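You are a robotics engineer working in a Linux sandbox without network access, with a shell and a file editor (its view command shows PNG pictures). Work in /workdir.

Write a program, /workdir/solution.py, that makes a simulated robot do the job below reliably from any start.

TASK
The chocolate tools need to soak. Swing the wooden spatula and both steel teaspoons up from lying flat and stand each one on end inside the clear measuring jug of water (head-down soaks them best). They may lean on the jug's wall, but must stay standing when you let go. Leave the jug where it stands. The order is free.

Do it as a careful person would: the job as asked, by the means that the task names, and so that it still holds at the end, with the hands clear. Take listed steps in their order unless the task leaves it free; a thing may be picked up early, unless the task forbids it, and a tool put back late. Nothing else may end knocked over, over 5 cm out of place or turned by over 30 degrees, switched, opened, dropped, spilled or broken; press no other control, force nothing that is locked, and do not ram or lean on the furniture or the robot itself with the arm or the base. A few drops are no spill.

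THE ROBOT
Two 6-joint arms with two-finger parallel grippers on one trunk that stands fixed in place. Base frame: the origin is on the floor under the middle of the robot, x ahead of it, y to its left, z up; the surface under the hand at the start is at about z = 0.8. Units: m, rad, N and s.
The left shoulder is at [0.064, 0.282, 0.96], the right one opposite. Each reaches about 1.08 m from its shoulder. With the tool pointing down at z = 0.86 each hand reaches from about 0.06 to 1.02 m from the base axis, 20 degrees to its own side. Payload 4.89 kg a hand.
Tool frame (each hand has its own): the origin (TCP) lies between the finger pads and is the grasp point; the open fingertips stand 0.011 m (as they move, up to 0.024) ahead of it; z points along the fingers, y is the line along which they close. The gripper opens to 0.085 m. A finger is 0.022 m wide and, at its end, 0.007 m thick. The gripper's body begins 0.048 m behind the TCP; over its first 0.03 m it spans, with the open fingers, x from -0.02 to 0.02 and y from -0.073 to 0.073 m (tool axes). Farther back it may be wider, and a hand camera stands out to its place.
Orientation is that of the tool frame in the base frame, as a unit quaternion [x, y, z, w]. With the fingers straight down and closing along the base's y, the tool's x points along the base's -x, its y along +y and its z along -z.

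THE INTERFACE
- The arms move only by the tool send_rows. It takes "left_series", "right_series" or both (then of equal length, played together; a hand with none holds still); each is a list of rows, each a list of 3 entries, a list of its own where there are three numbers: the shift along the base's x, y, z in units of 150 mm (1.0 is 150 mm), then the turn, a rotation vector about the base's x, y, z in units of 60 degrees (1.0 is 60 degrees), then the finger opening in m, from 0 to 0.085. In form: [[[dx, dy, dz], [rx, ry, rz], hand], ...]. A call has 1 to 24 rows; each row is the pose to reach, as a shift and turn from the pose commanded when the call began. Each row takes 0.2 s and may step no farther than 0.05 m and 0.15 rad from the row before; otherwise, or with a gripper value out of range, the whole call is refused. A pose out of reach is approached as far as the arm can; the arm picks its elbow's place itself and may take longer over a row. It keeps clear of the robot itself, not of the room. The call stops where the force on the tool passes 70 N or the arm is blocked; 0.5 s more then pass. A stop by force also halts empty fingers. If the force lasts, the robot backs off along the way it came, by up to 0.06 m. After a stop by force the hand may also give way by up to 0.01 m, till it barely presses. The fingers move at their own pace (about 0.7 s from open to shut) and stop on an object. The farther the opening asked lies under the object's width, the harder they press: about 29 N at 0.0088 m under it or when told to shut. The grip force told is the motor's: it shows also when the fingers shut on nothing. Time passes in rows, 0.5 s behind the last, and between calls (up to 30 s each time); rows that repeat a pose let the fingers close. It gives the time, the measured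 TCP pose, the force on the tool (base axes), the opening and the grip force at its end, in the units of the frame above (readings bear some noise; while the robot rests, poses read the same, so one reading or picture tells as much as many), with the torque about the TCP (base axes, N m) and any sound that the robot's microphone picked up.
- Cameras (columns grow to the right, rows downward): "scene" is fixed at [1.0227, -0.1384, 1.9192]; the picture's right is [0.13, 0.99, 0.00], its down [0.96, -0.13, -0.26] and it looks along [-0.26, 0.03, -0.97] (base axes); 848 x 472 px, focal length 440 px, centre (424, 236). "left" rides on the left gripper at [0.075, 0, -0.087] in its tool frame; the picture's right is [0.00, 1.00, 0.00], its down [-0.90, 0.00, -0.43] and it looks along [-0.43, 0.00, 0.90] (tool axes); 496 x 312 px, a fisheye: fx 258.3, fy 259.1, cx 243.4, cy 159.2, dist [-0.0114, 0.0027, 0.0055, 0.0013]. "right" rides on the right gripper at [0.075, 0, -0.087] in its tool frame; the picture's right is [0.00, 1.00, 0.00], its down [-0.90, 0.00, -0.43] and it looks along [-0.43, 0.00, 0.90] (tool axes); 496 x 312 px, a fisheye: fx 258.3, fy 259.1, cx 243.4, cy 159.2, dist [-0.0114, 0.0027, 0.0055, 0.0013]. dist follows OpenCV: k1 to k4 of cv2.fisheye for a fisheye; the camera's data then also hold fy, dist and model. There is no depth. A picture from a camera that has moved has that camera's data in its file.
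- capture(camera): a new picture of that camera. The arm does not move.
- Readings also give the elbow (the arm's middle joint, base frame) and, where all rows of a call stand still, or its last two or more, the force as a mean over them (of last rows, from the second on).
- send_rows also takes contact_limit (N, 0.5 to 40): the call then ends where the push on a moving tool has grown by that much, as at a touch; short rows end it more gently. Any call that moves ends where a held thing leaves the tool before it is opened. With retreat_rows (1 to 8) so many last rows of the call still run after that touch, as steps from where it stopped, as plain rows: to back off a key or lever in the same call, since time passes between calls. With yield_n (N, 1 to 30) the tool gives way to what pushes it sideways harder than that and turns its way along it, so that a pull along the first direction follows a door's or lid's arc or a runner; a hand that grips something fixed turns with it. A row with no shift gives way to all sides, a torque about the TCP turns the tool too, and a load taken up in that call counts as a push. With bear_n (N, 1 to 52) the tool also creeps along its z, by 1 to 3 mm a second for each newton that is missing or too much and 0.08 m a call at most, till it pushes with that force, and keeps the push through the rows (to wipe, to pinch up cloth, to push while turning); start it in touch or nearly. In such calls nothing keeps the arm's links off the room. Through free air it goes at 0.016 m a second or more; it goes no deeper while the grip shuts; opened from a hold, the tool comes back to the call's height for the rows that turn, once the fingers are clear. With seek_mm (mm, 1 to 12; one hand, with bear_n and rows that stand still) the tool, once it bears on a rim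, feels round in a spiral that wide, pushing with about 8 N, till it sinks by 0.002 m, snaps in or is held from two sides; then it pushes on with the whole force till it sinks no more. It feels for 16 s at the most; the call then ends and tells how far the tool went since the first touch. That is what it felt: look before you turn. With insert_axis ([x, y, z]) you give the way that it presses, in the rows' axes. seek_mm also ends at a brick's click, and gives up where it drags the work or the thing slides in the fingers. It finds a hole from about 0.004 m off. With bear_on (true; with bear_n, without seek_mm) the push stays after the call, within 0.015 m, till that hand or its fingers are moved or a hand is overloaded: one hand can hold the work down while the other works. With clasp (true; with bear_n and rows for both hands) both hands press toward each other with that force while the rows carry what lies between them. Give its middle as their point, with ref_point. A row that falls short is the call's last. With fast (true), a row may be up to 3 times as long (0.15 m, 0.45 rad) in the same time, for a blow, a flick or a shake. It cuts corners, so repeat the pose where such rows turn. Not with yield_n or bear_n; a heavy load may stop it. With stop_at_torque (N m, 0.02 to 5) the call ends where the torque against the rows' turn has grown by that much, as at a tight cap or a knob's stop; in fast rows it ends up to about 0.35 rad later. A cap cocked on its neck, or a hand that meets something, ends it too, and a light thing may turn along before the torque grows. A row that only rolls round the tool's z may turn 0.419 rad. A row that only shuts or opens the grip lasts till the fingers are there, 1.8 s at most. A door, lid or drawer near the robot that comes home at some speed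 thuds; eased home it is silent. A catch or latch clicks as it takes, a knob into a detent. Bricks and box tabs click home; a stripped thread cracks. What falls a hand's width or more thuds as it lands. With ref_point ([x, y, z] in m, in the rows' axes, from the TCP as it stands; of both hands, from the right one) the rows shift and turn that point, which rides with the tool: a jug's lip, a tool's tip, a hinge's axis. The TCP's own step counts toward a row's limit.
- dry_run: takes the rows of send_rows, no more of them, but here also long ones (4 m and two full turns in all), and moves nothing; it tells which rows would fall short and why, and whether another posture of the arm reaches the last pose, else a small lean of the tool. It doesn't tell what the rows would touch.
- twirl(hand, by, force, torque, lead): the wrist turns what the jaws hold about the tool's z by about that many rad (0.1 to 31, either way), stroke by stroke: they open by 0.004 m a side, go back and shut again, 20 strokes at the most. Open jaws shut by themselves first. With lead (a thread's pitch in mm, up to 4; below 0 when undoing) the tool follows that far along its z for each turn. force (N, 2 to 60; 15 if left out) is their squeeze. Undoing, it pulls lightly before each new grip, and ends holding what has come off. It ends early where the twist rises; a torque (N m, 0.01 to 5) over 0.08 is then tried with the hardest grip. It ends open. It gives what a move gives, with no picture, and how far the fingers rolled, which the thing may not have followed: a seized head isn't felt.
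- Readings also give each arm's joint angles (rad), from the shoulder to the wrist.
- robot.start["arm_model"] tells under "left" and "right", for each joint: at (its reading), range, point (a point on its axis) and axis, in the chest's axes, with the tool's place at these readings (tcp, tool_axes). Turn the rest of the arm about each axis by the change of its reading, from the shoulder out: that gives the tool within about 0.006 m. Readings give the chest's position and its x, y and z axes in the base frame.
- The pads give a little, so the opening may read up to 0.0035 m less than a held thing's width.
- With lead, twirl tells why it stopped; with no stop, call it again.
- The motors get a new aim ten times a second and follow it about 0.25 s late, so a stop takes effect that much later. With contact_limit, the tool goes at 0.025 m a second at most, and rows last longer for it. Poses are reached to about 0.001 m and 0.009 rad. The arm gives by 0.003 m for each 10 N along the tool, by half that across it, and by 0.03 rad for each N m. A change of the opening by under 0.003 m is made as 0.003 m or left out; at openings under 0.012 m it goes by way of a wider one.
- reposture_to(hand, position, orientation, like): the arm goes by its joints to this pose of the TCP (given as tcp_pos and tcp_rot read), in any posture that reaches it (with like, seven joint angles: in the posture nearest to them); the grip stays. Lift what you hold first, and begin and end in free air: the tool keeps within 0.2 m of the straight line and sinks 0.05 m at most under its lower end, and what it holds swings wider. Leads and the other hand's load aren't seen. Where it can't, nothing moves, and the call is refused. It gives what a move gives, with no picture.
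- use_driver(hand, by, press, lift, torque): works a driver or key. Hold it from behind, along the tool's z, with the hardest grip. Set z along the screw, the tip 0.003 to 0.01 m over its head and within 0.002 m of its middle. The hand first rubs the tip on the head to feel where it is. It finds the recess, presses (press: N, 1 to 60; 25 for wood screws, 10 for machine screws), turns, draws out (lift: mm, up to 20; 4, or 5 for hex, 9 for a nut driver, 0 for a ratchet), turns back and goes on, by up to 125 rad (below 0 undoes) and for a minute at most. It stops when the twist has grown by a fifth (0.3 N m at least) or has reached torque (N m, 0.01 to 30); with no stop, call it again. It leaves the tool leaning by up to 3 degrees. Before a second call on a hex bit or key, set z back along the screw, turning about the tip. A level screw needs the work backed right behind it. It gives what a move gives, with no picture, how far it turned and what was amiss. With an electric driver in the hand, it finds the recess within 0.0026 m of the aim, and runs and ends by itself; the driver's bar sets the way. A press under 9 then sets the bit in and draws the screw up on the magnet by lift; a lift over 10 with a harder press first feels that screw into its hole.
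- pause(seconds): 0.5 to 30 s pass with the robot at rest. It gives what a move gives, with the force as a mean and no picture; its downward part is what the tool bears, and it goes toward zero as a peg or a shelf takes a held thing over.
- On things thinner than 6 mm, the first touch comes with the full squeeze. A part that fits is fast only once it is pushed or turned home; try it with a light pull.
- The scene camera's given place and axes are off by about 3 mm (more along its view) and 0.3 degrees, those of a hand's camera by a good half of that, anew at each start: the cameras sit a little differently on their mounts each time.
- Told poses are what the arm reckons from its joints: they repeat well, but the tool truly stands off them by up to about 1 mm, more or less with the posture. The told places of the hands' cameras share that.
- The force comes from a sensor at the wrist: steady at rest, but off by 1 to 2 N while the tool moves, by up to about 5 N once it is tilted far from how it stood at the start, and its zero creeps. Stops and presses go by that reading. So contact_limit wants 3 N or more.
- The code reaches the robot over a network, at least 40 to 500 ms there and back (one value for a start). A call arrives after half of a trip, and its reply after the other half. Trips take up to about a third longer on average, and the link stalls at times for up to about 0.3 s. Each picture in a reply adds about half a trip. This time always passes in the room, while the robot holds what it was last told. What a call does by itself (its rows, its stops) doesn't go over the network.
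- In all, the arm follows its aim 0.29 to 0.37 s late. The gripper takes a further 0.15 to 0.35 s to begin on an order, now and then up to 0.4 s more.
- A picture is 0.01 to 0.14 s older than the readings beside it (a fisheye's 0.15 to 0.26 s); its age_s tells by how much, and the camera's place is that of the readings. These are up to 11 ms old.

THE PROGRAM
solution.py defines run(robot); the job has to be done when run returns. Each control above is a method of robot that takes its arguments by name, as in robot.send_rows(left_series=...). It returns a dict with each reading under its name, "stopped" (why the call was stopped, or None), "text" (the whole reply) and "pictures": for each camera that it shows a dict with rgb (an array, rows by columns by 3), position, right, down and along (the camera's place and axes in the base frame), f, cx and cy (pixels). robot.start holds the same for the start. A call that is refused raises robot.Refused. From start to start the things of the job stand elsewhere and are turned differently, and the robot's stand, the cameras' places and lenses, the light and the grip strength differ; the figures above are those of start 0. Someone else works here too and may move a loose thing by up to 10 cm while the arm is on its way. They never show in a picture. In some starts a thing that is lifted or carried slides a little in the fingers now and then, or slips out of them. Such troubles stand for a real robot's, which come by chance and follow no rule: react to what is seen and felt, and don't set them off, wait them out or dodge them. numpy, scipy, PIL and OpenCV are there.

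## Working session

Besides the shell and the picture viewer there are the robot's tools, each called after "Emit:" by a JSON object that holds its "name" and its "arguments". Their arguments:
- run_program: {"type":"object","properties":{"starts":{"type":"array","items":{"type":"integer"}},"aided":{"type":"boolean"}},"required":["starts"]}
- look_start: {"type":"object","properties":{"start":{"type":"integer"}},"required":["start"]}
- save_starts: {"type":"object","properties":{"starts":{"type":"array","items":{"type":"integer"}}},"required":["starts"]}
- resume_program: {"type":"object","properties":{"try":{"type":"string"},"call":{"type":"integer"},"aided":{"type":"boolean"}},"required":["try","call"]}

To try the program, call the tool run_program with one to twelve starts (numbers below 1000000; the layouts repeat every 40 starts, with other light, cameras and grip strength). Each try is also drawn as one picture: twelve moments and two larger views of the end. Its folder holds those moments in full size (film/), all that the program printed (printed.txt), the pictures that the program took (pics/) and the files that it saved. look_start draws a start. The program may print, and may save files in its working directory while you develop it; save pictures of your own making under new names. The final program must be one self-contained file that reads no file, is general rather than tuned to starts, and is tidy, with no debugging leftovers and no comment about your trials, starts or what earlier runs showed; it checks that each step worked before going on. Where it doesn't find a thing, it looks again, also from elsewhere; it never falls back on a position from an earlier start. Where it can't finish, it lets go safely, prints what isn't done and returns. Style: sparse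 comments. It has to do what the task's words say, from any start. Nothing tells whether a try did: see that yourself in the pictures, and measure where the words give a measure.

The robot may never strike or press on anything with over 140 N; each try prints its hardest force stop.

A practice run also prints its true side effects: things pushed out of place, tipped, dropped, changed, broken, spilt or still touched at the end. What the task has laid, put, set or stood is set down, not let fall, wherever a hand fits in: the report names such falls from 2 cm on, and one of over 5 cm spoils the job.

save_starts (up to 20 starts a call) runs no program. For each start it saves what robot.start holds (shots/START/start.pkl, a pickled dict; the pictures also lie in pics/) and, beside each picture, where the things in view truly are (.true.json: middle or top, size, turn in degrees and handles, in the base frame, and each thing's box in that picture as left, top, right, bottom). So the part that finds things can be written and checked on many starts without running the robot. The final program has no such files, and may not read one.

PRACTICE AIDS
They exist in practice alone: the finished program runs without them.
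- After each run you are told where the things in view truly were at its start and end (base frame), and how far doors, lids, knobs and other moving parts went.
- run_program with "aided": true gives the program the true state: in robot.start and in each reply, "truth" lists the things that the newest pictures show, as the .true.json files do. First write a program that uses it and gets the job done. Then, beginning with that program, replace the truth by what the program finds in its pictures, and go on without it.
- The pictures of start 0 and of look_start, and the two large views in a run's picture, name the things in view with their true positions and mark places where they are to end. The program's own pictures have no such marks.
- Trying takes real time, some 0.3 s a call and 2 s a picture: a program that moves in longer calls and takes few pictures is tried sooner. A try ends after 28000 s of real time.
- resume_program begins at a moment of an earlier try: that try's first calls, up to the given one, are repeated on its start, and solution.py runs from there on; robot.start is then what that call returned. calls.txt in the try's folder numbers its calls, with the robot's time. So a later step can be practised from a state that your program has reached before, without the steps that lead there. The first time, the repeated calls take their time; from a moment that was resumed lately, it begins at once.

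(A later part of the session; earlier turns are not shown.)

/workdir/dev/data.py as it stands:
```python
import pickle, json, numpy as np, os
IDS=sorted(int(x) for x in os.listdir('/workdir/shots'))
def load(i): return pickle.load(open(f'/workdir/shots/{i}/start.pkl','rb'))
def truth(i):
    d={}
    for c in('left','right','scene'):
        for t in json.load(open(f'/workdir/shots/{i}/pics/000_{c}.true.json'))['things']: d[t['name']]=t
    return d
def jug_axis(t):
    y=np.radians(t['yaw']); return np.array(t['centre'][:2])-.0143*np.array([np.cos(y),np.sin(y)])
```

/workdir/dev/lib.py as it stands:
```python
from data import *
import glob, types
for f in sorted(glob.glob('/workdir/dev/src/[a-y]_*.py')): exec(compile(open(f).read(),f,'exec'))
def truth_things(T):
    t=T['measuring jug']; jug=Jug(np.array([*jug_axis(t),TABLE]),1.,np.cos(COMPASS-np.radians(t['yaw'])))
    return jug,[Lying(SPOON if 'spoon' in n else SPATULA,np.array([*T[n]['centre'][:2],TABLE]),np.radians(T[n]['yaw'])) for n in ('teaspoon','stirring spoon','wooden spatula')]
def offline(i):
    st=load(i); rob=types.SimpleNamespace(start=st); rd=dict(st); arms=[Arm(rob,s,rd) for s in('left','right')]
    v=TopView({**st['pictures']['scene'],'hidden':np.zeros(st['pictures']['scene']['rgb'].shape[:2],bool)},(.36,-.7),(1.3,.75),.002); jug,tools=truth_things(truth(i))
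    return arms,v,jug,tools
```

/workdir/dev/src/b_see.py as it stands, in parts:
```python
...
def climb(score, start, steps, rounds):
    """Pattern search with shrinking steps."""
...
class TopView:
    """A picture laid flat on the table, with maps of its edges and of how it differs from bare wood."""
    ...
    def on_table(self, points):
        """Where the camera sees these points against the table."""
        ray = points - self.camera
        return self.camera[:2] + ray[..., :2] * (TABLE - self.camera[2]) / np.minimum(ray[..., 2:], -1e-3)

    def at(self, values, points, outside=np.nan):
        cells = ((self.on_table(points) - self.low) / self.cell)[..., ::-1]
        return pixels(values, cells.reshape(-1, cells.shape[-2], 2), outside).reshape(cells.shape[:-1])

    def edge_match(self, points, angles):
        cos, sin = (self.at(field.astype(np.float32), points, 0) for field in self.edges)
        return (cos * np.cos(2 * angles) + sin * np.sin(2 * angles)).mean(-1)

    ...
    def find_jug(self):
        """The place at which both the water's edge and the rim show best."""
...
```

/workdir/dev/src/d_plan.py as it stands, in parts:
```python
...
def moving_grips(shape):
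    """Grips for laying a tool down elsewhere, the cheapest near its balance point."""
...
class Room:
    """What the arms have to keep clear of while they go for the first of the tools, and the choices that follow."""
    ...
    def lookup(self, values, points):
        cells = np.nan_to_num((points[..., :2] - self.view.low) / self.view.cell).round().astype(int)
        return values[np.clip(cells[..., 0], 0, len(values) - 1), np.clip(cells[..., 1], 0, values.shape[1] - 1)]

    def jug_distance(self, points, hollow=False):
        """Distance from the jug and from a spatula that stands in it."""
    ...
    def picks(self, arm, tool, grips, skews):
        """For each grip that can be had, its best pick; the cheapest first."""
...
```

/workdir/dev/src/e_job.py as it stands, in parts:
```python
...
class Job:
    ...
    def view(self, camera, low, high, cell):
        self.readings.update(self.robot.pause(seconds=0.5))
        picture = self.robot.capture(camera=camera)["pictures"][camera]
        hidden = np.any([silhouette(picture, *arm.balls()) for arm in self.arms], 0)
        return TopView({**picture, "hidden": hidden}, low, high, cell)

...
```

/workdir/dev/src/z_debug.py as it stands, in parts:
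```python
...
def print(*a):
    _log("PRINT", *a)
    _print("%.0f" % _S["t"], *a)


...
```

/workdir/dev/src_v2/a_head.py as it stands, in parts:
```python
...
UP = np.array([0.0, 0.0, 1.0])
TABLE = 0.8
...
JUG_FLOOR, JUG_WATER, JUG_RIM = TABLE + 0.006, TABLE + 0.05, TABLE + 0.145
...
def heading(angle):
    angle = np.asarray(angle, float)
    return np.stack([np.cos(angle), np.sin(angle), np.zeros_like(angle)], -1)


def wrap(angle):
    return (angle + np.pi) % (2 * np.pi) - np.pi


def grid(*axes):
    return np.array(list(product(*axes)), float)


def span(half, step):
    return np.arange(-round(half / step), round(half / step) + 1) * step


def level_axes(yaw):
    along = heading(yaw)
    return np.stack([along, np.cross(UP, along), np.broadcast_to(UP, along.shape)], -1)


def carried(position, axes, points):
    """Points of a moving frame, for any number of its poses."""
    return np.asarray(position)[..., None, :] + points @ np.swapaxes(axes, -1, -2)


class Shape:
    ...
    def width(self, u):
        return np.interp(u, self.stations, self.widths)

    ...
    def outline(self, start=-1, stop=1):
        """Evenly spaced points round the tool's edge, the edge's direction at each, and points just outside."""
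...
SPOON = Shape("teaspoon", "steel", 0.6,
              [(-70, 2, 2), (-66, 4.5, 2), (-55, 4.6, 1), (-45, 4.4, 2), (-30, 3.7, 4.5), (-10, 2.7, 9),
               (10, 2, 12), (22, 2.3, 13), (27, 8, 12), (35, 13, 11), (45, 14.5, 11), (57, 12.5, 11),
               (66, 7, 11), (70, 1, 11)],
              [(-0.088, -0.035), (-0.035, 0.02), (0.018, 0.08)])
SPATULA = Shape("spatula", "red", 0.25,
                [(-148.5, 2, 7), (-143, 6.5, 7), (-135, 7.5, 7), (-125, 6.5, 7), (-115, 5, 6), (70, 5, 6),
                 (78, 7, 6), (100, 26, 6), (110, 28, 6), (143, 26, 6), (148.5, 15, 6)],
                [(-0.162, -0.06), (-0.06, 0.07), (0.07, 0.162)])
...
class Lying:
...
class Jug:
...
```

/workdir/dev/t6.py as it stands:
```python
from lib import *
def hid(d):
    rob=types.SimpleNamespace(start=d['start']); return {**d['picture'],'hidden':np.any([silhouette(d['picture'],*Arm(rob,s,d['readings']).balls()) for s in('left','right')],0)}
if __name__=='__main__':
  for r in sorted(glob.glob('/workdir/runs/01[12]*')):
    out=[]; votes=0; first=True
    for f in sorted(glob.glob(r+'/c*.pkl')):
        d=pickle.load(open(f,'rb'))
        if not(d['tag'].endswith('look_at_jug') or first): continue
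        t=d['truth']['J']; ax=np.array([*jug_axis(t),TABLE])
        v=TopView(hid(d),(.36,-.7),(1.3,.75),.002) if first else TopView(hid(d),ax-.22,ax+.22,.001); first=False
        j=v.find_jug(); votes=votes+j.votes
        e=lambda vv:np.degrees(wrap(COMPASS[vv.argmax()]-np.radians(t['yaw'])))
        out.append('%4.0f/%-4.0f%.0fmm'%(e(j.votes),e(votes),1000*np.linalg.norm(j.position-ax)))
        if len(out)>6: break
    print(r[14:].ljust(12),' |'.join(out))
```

```bash
cd /workdir/dev; export OMP_NUM_THREADS=1 OPENBLAS_NUM_THREADS=1; cat > fit_lean.py <<'E'
from lib import *
from t6 import hid
import time,sys
def leaning_poses(shape,jug,t):
    x,y,side,roll=t.T
    foot=np.column_stack([x,y,0*x])
    way=0.053*heading(side)-foot
    far=np.linalg.norm(way,axis=1)
    rise=np.minimum(JUG_RIM-JUG_FLOOR,np.sqrt(4*shape.end**2-far**2))
    lean=np.arctan2(far,rise)
    axes=Rotation.from_euler("ZYX",np.column_stack([np.arctan2(-way[:,1],-way[:,0]),np.pi/2-lean,roll])).as_matrix()
    axes=axes@Rotation.from_euler('y',np.arctan2(shape.tip[2]-shape.heights[0],2*shape.end)).as_matrix()
    return jug.position+foot+(JUG_FLOOR-TABLE)*UP-axes@shape.tip,axes,lean
def score(view,shape,jug,t):
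    pos,axes,lean=leaning_poses(shape,jug,t)
    edge,angles,beside=shape.outline(shape.end-0.141,1)
    pts=carried(pos,axes,edge)
    way=view.on_table(carried(pos,axes,edge+0.001*heading(angles)))-view.on_table(pts)
    ang=np.arctan2(way[...,1],way[...,0]); w=np.linalg.norm(way,axis=-1)
    cos,sin=(view.at(f.astype(np.float32),pts,0) for f in view.edges)
    m=((cos*np.cos(2*ang)+sin*np.sin(2*ang))*w).sum(1)/(w.sum(1)+W0*w.shape[1])
    return m
W0=0.0003
def fit(view,shape,jug,sides,rolls=(0,180)):
    T=grid(span(.042,.006),span(.042,.006),sides,np.radians(rolls)); T=T[np.hypot(T[:,0],T[:,1])<.045]
    v=np.concatenate([score(view,shape,jug,c) for c in np.array_split(T,len(T)//4000+1)])
    return max((climb(lambda t:score(view,shape,jug,t),T[i],(.003,.003,.03,.3),3) for i in np.argsort(-v)[:3]),key=lambda f:f[1])
def true_pose(d,k):
    t=d['truth'][k]; c=np.array(t['centre']); ax=c-t['handles'][0]; ax/=np.linalg.norm(ax); J=jug_axis(d['truth']['J']); L=.07 if k!='W' else .1485
    if k!='W':
        lean=np.arccos(np.clip((t['centre'][2]-.803)/.0705,0,1))
    top=c-(L if k!='W' else -.005)*ax
    return ((c+L*ax)[:2]-J)*1000,np.degrees(np.arctan2(*(top[:2]-J)[::-1])),np.degrees(np.arccos(-ax[2]))
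if __name__=='__main__':
  for f in sorted(glob.glob('/workdir/runs/'+sys.argv[1]+'*/c*.pkl')):
    d=pickle.load(open(f,'rb'))
    if 'let_go' not in d['tag']: continue
    shape=SPOON if d['extra'][1]=='teaspoon' else SPATULA
    ax=np.array([*jug_axis(d['truth']['J']),TABLE]); view=TopView(hid(d),ax-.3,ax+.3,.001)
    jug=view.find_jug() if shape is SPOON else Jug(ax)
    t0=time.time(); best,val=fit(view,shape,jug,np.radians(np.arange(0,360,4)))
    lean=leaning_poses(shape,jug,best[None])[2][0]
    ks=[k for k in ('LR' if shape is SPOON else 'W') if d['truth'][k]['centre'][2]>.84]
    print(f[14:-4].ljust(17),'est',(best[:2]*1000).round(0),'side %4.0f lean %2.0f roll %3.0f s%.2f'%(np.degrees(wrap(best[2])),np.degrees(lean),np.degrees(best[3]),val),'|',' '.join('%s%s %4.0f %2.0f'%(k,true_pose(d,k)[0].round(0),*true_pose(d,k)[1:]) for k in ks),'%.1fs'%(time.time()-t0))
E
python fit_lean.py 011 > p1.txt & python fit_lean.py 012 > p2.txt; wait; cat p1.txt p2.txt
```

```text
011_start1/c012   est [33.  2.] side   49 lean 15 roll 155 s0.41 | R[17. -5.]   44 24 2.3s
011_start1/c019   est [22. 22.] side   54 lean  9 roll 168 s0.31 | L[ -7. -44.]   82 43 R[17. -9.]   46 26 2.0s
011_start1/c024   est [-20.  22.] side  140 lean 10 roll 178 s0.60 | W[-13.  15.]  141 12 1.2s
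011_start2/c010   est [ -5. -44.] side  -97 lean  4 roll 197 s0.33 | R[21. -3.]  143 31 2.3s
011_start2/c016   est [ -7. -22.] side -102 lean 12 roll   3 s0.40 | L[ -4. -22.] -103 12 R[21. -3.]  143 31 2.3s
011_start2/c029   est [10. 43.] side   74 lean  4 roll 179 s0.41 | W[ 21. -36.]  148 33 1.1s
011_start3/c007   est [19.  1.] side   -4 lean 14 roll -12 s0.41 | L[22.  2.]   -6 12 2.2s
011_start3/c014   est [28. 25.] side  -16 lean 19 roll -14 s0.32 | L[22.  2.]   -6 12 R[-6. 22.]  115 11 1.9s
011_start3/c022   est [-10. -30.] side -109 lean  9 roll 183 s0.54 | W[ -7. -13.] -112 16 1.1s
011_start4/c014   est [10. 46.] side   92 lean  6 roll 214 s0.29 | L[32.  2.]  178 39 1.9s
011_start4/c019   est [-17.  22.] side -179 lean 18 roll -20 s0.44 | L[32.  2.]  178 39 R[ 1. 23.]   89 12 2.3s
011_start4/c028   est [  3. -31.] side  -93 lean  9 roll -34 s0.59 | W[  0. -33.]  -90  7 1.2s
011_start5/c007   est [19.  5.] side   -1 lean 14 roll -14 s0.60 | L[21.  2.]    3 12 2.2s
011_start5/c014   est [-10.  20.] side  122 lean 13 roll   9 s0.56 | L[21.  2.]    3 12 R[-8. 22.]  124 13 2.2s
011_start5/c019   est [22. 23.] side   -3 lean 16 roll 180 s0.61 | W[-2. 11.] -120 23 1.1s
011_start6/c006   est [16. 13.] side  -49 lean 23 roll 189 s0.38 | R[14. 20.]  -47 32 2.3s
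011_start6/c011   est [13.  4.] side  -36 lean 19 roll 182 s0.34 | L[  6. -24.]  122 35 R[15. 18.]  -47 30 2.2s
011_start6/c017   est [27.  2.] side  177 lean 30 roll 177 s0.60 | W[19.  1.]  179 26 1.1s
011_start7/c007   est [ 16. -12.] side  -33 lean 14 roll   0 s0.62 | R[ 16. -13.]  -31 13 2.2s
011_start7/c013   est [ 1. 24.] side   93 lean 12 roll   5 s0.42 | L[-1. 23.]   91 12 R[ 19. -12.]  -33 11 2.0s
011_start7/c018   est [-33.  34.] side  137 lean  3 roll  22 s0.67 | W[4. 4.] -149 22 1.1s
011_start8/c006   est [11. 46.] side   86 lean  4 roll 205 s0.35 | L[  3. -18.]  -11 21 2.2s
011_start8/c020   est [ 3. 22.] side   84 lean 13 roll  -9 s0.44 | L[  3. -18.]  -11 21 R[ 3. 23.]   87 12 1.9s
011_start8/c025   est [-2. -2.] side -147 lean 20 roll 180 s0.67 | W[-13.  -7.] -149 15 0.9s
012_start1/c008   est [16. -5.] side  -19 lean 15 roll  -5 s0.48 | L[19. -8.]  -17 12 2.2s
012_start1/c015   est [4. 8.] side   92 lean 19 roll 166 s0.46 | L[19. -8.]  -17 12 R[ 0. 17.]   90 15 2.0s
012_start1/c020   est [-1.  6.] side -149 lean 22 roll 175 s0.58 | W[6. 9.] -148 23 0.9s
012_start10/c046  est [19. -1.] side    7 lean 14 roll  19 s0.50 | R[20. -5.]   11 13 2.1s
012_start10/c062  est [-6. 16.] side  111 lean 15 roll 173 s0.38 | L[-6. 19.]  113 13 R[20. -5.]   12 14 2.0s
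012_start10/c067  est [-16. -34.] side -117 lean  6 roll 180 s0.66 | W[-14. -27.] -118 10 1.0s
012_start11/c007  est [19.  2.] side    9 lean 14 roll   3 s0.65 | R[15.  1.]    9 16 2.1s
012_start11/c012  est [ 44. -12.] side   16 lean 11 roll   9 s0.57 | L[ -4. -21.]  -95 12 R[16.  1.]    9 16 2.1s
012_start11/c017  est [-1.  8.] side  138 lean 19 roll  -2 s0.72 | W[-5. 10.]  138 16 1.1s
012_start12/c009  est [20.  5.] side   22 lean 14 roll   9 s0.62 | R[23.  5.]   23 11 2.0s
012_start12/c015  est [-15.  14.] side  141 lean 13 roll   2 s0.49 | L[-13.  17.]  143 13 R[19.  5.]   22 13 2.1s
012_start12/c020  est [ -5. -30.] side  -99 lean  9 roll 184 s0.59 | W[ -3. -21.]  -99 11 1.1s
012_start13/c007  est [19.  5.] side   10 lean 14 roll   0 s0.53 | R[22.  7.]    8 12 2.1s
012_start13/c012  est [ -7. -17.] side -111 lean 14 roll   0 s0.51 | L[ -6. -20.] -112 13 R[22.  7.]    8 12 2.0s
012_start13/c017  est [-0.  3.] side  130 lean 20 roll   3 s0.54 | W[ 1. -1.]  130 24 1.0s
012_start14/c007  est [ 12. -12.] side  -41 lean 15 roll 175 s0.56 | L[ 13. -16.]  -36 13 2.1s
012_start14/c023  est [ 4. 21.] side   82 lean 13 roll   3 s0.46 | L[ 17. -10.]  -39 13 R[ 2. 26.]   79  9 2.1s
012_start14/c028  est [18. 11.] side -157 lean 28 roll 186 s0.70 | W[3. 8.] -158 22 1.0s
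012_start16/c008  est [19.  2.] side    7 lean 14 roll  -3 s0.52 | R[20.  1.]    9 12 2.1s
012_start16/c019  est [ -9. -17.] side -116 lean 14 roll   9 s0.38 | L[ -9. -18.] -116 13 R[20.  1.]    9 12 1.9s
012_start16/c026  est [-11.  15.] side  127 lean 14 roll  -5 s0.53 | W[-12.  18.]  128 11 1.1s
012_start19/c011  est [15. -6.] side  -31 lean 15 roll 178 s0.48 | L[17. -6.]  -31 15 2.1s
012_start19/c024  est [1. 9.] side   89 lean 18 roll 180 s0.42 | L[17. -6.]  -31 15 R[1. 5.]   89 22 2.1s
012_start19/c031  est [-35. -14.] side -153 lean  7 roll 197 s0.61 | W[-26. -14.] -152  8 1.1s
012_start2/c012   est [13.  7.] side   24 lean 16 roll 177 s0.51 | R[17.  7.]   25 14 2.0s
012_start2/c026   est [-11.  11.] side  144 lean 16 roll 185 s0.50 | L[-11.  14.]  145 14 R[17.  7.]   25 14 1.7s
012_start2/c031   est [ -8. -26.] side -103 lean 10 roll 180 s0.61 | W[ -6. -25.] -100 10 1.1s
012_start4/c006   est [19.  2.] side   13 lean 14 roll   9 s0.57 | R[22. -1.]   14 13 1.9s
012_start4/c011   est [ -4. -18.] side -101 lean 14 roll   6 s0.40 | L[ -7. -21.]  -98 12 R[22. -1.]   14 13 2.0s
012_start4/c016   est [-20.  13.] side  143 lean 12 roll 175 s0.61 | W[-16.  12.]  142 12 0.9s
012_start6/c015   est [8. 5.] side   11 lean 18 roll 185 s0.51 | R[7. 3.]   11 21 1.8s
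012_start6/c024   est [-10. -14.] side -110 lean 15 roll 178 s0.45 | L[ -6. -10.] -111 19 R[7. 3.]   11 21 1.8s
012_start6/c031   est [-16.  28.] side  130 lean  9 roll 194 s0.58 | W[-10.  15.]  129 13 1.1s
012_start9/c009   est [17.  0.] side    8 lean 15 roll   3 s0.64 | R[16. -0.]    8 15 2.0s
012_start9/c015   est [-9. 16.] side  130 lean 14 roll 192 s0.55 | L[-10.  22.]  132 16 R[16. -0.]    8 15 2.1s
012_start9/c024   est [ -2. -32.] side  -93 lean  9 roll  -2 s0.63 | W[ -2. -29.]  -92  8 1.1s
```

```bash
cd /workdir/dev; export OMP_NUM_THREADS=1 OPENBLAS_NUM_THREADS=1; cat > fit_lean2.py <<'E'
from lib import *
from t6 import hid
from fit_lean import true_pose
import time,sys,re
def standing_match(self, shape, jug, side, lo,hi):
    def score(trials):
        out, across, turn = trials.T
        foot = out[:, None] * heading(side + turn) + across[:, None] * heading(side + turn + np.pi / 2)
        way = 0.053 * heading(side + turn) - foot + 0.137 * UP
        way /= np.linalg.norm(way, axis=1, keepdims=True)
        wide = heading(side + turn + np.pi / 2)
        length = np.linspace(lo, hi, 25)
        each=[]
        for sign in (-1,1):
            points = jug.position + (JUG_FLOOR - TABLE) * UP + foot[:, None] + length[:, None] * way[:, None] + sign * shape.width(shape.end - length)[:, None] * wide[:, None]
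            step = np.gradient(self.on_table(points), axis=1)
            each.append(self.edge_match(points, np.arctan2(step[..., 1], step[..., 0])))
        return 0.5*np.min(each,0)+0.5*np.mean(each,0)
    trials = grid((0.005, 0.02), span(0.012, 0.002), span(0.3, 0.02))
    return climb(score, trials[score(trials).argmax()], (0.005, 0.001, 0.01), 3)
if __name__=='__main__':
  for f in sorted(glob.glob('/workdir/runs/'+sys.argv[1]+'*/c*.pkl')):
    d=pickle.load(open(f,'rb'))
    if 'let_go' not in d['tag']: continue
    shape=SPOON if d['extra'][1]=='teaspoon' else SPATULA
    n=int(f[-7:-4]); log=open(f[:-8]+'log.txt').read(); side=np.radians(float(re.findall(r'stand\(side(\d+)',log[:log.index('PIC %d '%n)])[-1]))
    ax=np.array([*jug_axis(d['truth']['J']),TABLE]); view=TopView(hid(d),ax-.3,ax+.3,.001)
    jug=view.find_jug() if shape is SPOON else Jug(ax)
    rng=(0.055,0.135) if shape is SPOON else (0.08,0.135)
    best,val=standing_match(view,shape,jug,side,*rng)
    ks=[k for k in 'LRW' if d['truth'][k]['centre'][2]>.84]; tp=[true_pose(d,k) for k in ks]
    null=[standing_match(view,shape,jug,side+o,*rng)[1] for o in np.radians((-50,50)) ]
    print(f[14:-4].ljust(17),shape.name[:3],'side %4.0f'%np.degrees(wrap(side)),(best*[1000,1000,57]).round(0),'s%.2f'%val,'null',np.round(null,2),'|',' '.join('%s %4.0f %2.0f'%(k,*t[1:]) for k,t in zip(ks,tp)))
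E
python fit_lean2.py 011 > p1.txt & python fit_lean2.py 012 > p2.txt; wait; cat p1.txt p2.txt
```

```text
011_start1/c012   tea side   20 [22.  2. 18.] s0.34 null [-0.01  0.3 ] | R   44 24
011_start1/c019   tea side -100 [ 10.   4. -12.] s0.01 null [-0.    0.01] | L   82 43 R   46 26
011_start1/c024   spa side  140 [ 6. -3. -1.] s0.85 null [0.68 0.2 ] | L   82 43 R   46 26 W  141 12
011_start2/c010   tea side   20 [30. 14. 18.] s-0.11 null [-0.05 -0.03] | R  143 31
011_start2/c016   tea side -100 [18. -2. -2.] s0.58 null [-0.04 -0.04] | L -103 12 R  143 31
011_start2/c029   spa side  140 [ 8. 12.  9.] s0.56 null [0.27 0.16] | L   37 36 R  144 47 W  148 33
011_start3/c007   tea side    0 [24.  1. -4.] s0.65 null [-0.05 -0.01] | L   -6 12
011_start3/c014   tea side  120 [12. -3. -6.] s0.51 null [0.01 0.02] | L   -6 12 R  115 11
011_start3/c022   spa side -120 [-3.  6. 13.] s0.78 null [0.4  0.72] | L   -6 12 R  118 13 W -112 16
011_start4/c014   tea side  -30 [ 2. 12.  6.] s-0.05 null [ 0.   -0.04] | L  178 39
011_start4/c019   tea side   90 [10. -0. -2.] s0.52 null [-0.    0.26] | L  178 39 R   89 12
011_start4/c028   spa side  -90 [22. -1. -3.] s0.86 null [0.09 0.19] | L  171 45 R   39 19 W  -90  7
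011_start5/c007   tea side    0 [30.  3. -0.] s0.86 null [-0.12  0.03] | L    3 12
011_start5/c014   tea side  120 [22. -0.  1.] s0.87 null [ 0.08 -0.03] | L    3 12 R  124 13
011_start5/c019   spa side -120 [-5. -9. -2.] s0.96 null [0.88 0.6 ] | L   -6 17 R  119 15 W -120 23
011_start6/c006   tea side   10 [  2. -13. -18.] s-0.06 null [ 0.64 -0.04] | R  -47 32
011_start6/c011   tea side -110 [ 8. -4. 14.] s-0.04 null [-0.01  0.41] | L  122 35 R  -47 30
011_start6/c017   spa side -180 [-5. -5. -2.] s0.90 null [0.25 0.19] | L  120 44 R  -41 30 W  179 26
011_start7/c007   tea side  -30 [18. -1. -2.] s0.88 null [-0.01 -0.05] | R  -31 13
011_start7/c013   tea side   90 [16.  1.  2.] s0.54 null [0.06 0.06] | L   91 12 R  -33 11
011_start7/c018   spa side -150 [-5. -2.  2.] s0.98 null [0.8  0.79] | L   90  9 R  -33 15 W -149 22
011_start8/c006   tea side  -30 [10.  7.  5.] s0.26 null [ 0.01 -0.1 ] | L  -11 21
011_start8/c020   tea side   90 [17. -3. -6.] s0.61 null [0.01 0.  ] | L  -11 21 R   87 12
011_start8/c025   spa side -150 [2. 2. 2.] s0.93 null [0.49 0.4 ] | L  -11 21 R   87 12 W -149 15
012_start1/c008   tea side  -20 [28.  0.  1.] s0.77 null [-0.02 -0.09] | L  -17 12
012_start1/c015   tea side   90 [10.  1.  0.] s0.76 null [ 0.   -0.01] | L  -17 12 R   90 15
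012_start1/c020   spa side -150 [-2. -5.  1.] s0.90 null [0.71 0.4 ] | L  -21 11 R   87 12 W -148 23
012_start10/c046  tea side   10 [18. -1. -4.] s0.78 null [-0.05 -0.05] | R   11 13
012_start10/c062  tea side  110 [12.  1.  1.] s0.61 null [ 0.02 -0.  ] | L  113 13 R   12 14
012_start10/c067  spa side -120 [-5.  2.  3.] s0.88 null [0.41 0.42] | L  113 13 R   12 14 W -118 10
012_start11/c007  tea side   10 [25. -1. -1.] s0.92 null [-0.02 -0.08] | R    9 16
012_start11/c012  tea side -100 [18.  8. -0.] s0.83 null [ 0.14 -0.01] | L  -95 12 R    9 16
012_start11/c017  spa side  140 [ 3. -6. -3.] s0.98 null [0.76 0.86] | L -106 13 R   10 13 W  138 16
012_start12/c009  tea side   20 [25. -2.  2.] s0.90 null [-0.15 -0.12] | R   23 11
012_start12/c015  tea side  140 [14. -2.  2.] s0.74 null [ 0.06 -0.11] | L  143 13 R   22 13
012_start12/c020  spa side -100 [30. -2.  1.] s0.86 null [0.1  0.21] | L  143 13 R   22 13 W  -99 11
012_start13/c007  tea side   10 [13.  3. -0.] s0.80 null [-0.13 -0.07] | R    8 12
012_start13/c012  tea side -110 [17.  1. -1.] s0.79 null [-0.02 -0.01] | L -112 13 R    8 12
012_start13/c017  spa side  130 [-5. -2. -0.] s0.86 null [0.47 0.68] | L -115 13 R   11 12 W  130 24
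012_start14/c007  tea side  -40 [16. -2. -0.] s0.86 null [-0.04 -0.07] | L  -36 13
012_start14/c023  tea side   80 [18.  0.  1.] s0.61 null [0.01 0.06] | L  -39 13 R   79  9
012_start14/c028  spa side -160 [-5. -4.  3.] s0.97 null [0.78 0.54] | L  -26 16 R   87 12 W -158 22
012_start16/c008  tea side   10 [20. -2. -3.] s0.70 null [-0.04 -0.04] | R    9 12
012_start16/c019  tea side -110 [ 6.  4. -8.] s0.53 null [-0.01  0.03] | L -116 13 R    9 12
012_start16/c026  spa side  130 [20. -1. -3.] s0.70 null [0.13 0.16] | L -116 13 R    9 12 W  128 11
012_start19/c011  tea side  -30 [15.  2.  0.] s0.77 null [-0.01 -0.07] | L  -31 15
012_start19/c024  tea side   90 [13. -1. -1.] s0.64 null [ 0.01 -0.02] | L  -31 15 R   89 22
012_start19/c031  spa side -150 [29. -3. -3.] s0.88 null [0.39 0.39] | L  -31 15 R   89 22 W -152  8
012_start2/c012   tea side   20 [24. -0.  5.] s0.80 null [-0.09 -0.03] | R   25 14
012_start2/c026   tea side  140 [10.  0.  3.] s0.76 null [ 0.   -0.01] | L  145 14 R   25 14
012_start2/c031   spa side -100 [24. -3. -2.] s0.90 null [0.09 0.13] | L  145 14 R   25 14 W -100 10
012_start4/c006   tea side   10 [30. -1.  2.] s0.85 null [-0.11 -0.1 ] | R   14 13
012_start4/c011   tea side -100 [14.  0. -1.] s0.59 null [0.01 0.04] | L  -98 12 R   14 13
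012_start4/c016   spa side  140 [-1.  3.  3.] s0.89 null [0.47 0.74] | L  -98 12 R   12 12 W  142 12
012_start6/c015   tea side   10 [18.  1.  2.] s0.81 null [-0.08 -0.03] | R   11 21
012_start6/c024   tea side -110 [16. -2. -1.] s0.72 null [-0.01 -0.01] | L -111 19 R   11 21
012_start6/c031   spa side  130 [17. -1. -2.] s0.86 null [0.39 0.41] | L -114 19 R   11 21 W  129 13
012_start9/c009   tea side   10 [30. -4. -2.] s0.86 null [ 0.   -0.04] | R    8 15
012_start9/c015   tea side  120 [24. -3.  9.] s0.87 null [ 0.1 -0.1] | L  132 16 R    8 15
012_start9/c024   spa side  -90 [24. -1. -3.] s0.95 null [0.22 0.31] | L  132 16 R    8 15 W  -92  8
```

```bash
cd /workdir/dev; export OMP_NUM_THREADS=1 OPENBLAS_NUM_THREADS=1; cat > t8.py <<'E'
from lib import *
import sys
rng=np.random.default_rng(int(sys.argv[1]))
res=[]
for i in range(int(sys.argv[1]),20,2):
    arms,v,jug,tools=offline(i)
    for k in (0,1):
        room=Room(v,jug,[],[tools[k]]+[o for o in tools if o is not tools[k]]); n=0
        for _ in range(200):
            t=Lying(SPOON,tools[k].position+[*rng.uniform(-.07,.07,2),0],rng.uniform(-np.pi,np.pi))
            pts=carried(t.position,level_axes(t.yaw),SPOON.points); r=min(np.linalg.norm((t.position-a.base)[:2]) for a in arms)
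            if np.minimum(room.lookup(room.to_speck,pts),room.lookup(room.to_solid,pts)).min()<.006 or room.jug_distance(pts).min()<.005 or r>1.09: continue
            c=min([p.cost for a in arms for p in room.picks(a,t,moving_grips(SPOON),range(-50,51,10))[:1]],default=np.inf)
            print(i,k,'%.3f %.3f %.2f'%(r,room.jug_distance(pts).min(),c),flush=True); n+=1
            if n>=12: break
E
python t8.py 0 > p1.txt & python t8.py 1 > p2.txt; wait; python - <<'E'
import numpy as np
d=np.vstack([np.loadtxt('p1.txt'),np.loadtxt('p2.txt')]); print(len(d))
for lo,hi in((0,.95),(.95,1.0),(1.0,1.03),(1.03,1.06),(1.06,1.09)):
    m=(d[:,2]>lo)&(d[:,2]<=hi); print(lo,hi,m.sum(),'none',np.isinf(d[m,4]).sum(),'>3',(d[m,4]>3).sum(),'>2',(d[m,4]>2).sum())
print(d[np.isinf(d[:,4])])
E
```

```text
480
0 0.95 223 none 0 >3 0 >2 2
0.95 1.0 117 none 0 >3 1 >2 4
1.0 1.03 64 none 0 >3 0 >2 4
1.03 1.06 45 none 4 >3 4 >2 8
1.06 1.09 31 none 10 >3 16 >2 21
[[ 0.     0.     1.067  0.309    inf]
 [10.     0.     1.081  0.174    inf]
 [10.     0.     1.084  0.184    inf]
 [16.     1.     1.07   0.332    inf]
 [ 3.     0.     1.084  0.319    inf]
 [ 3.     0.     1.039  0.255    inf]
 [ 3.     0.     1.063  0.264    inf]
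 [ 3.     0.     1.05   0.24     inf]
 [ 3.     0.     1.036  0.278    inf]
 [ 3.     0.     1.062  0.264    inf]
 [ 3.     0.     1.084  0.329    inf]
 [13.     0.     1.077  0.376    inf]
 [19.     0.     1.086  0.297    inf]
 [19.     0.     1.042  0.241    inf]]
```

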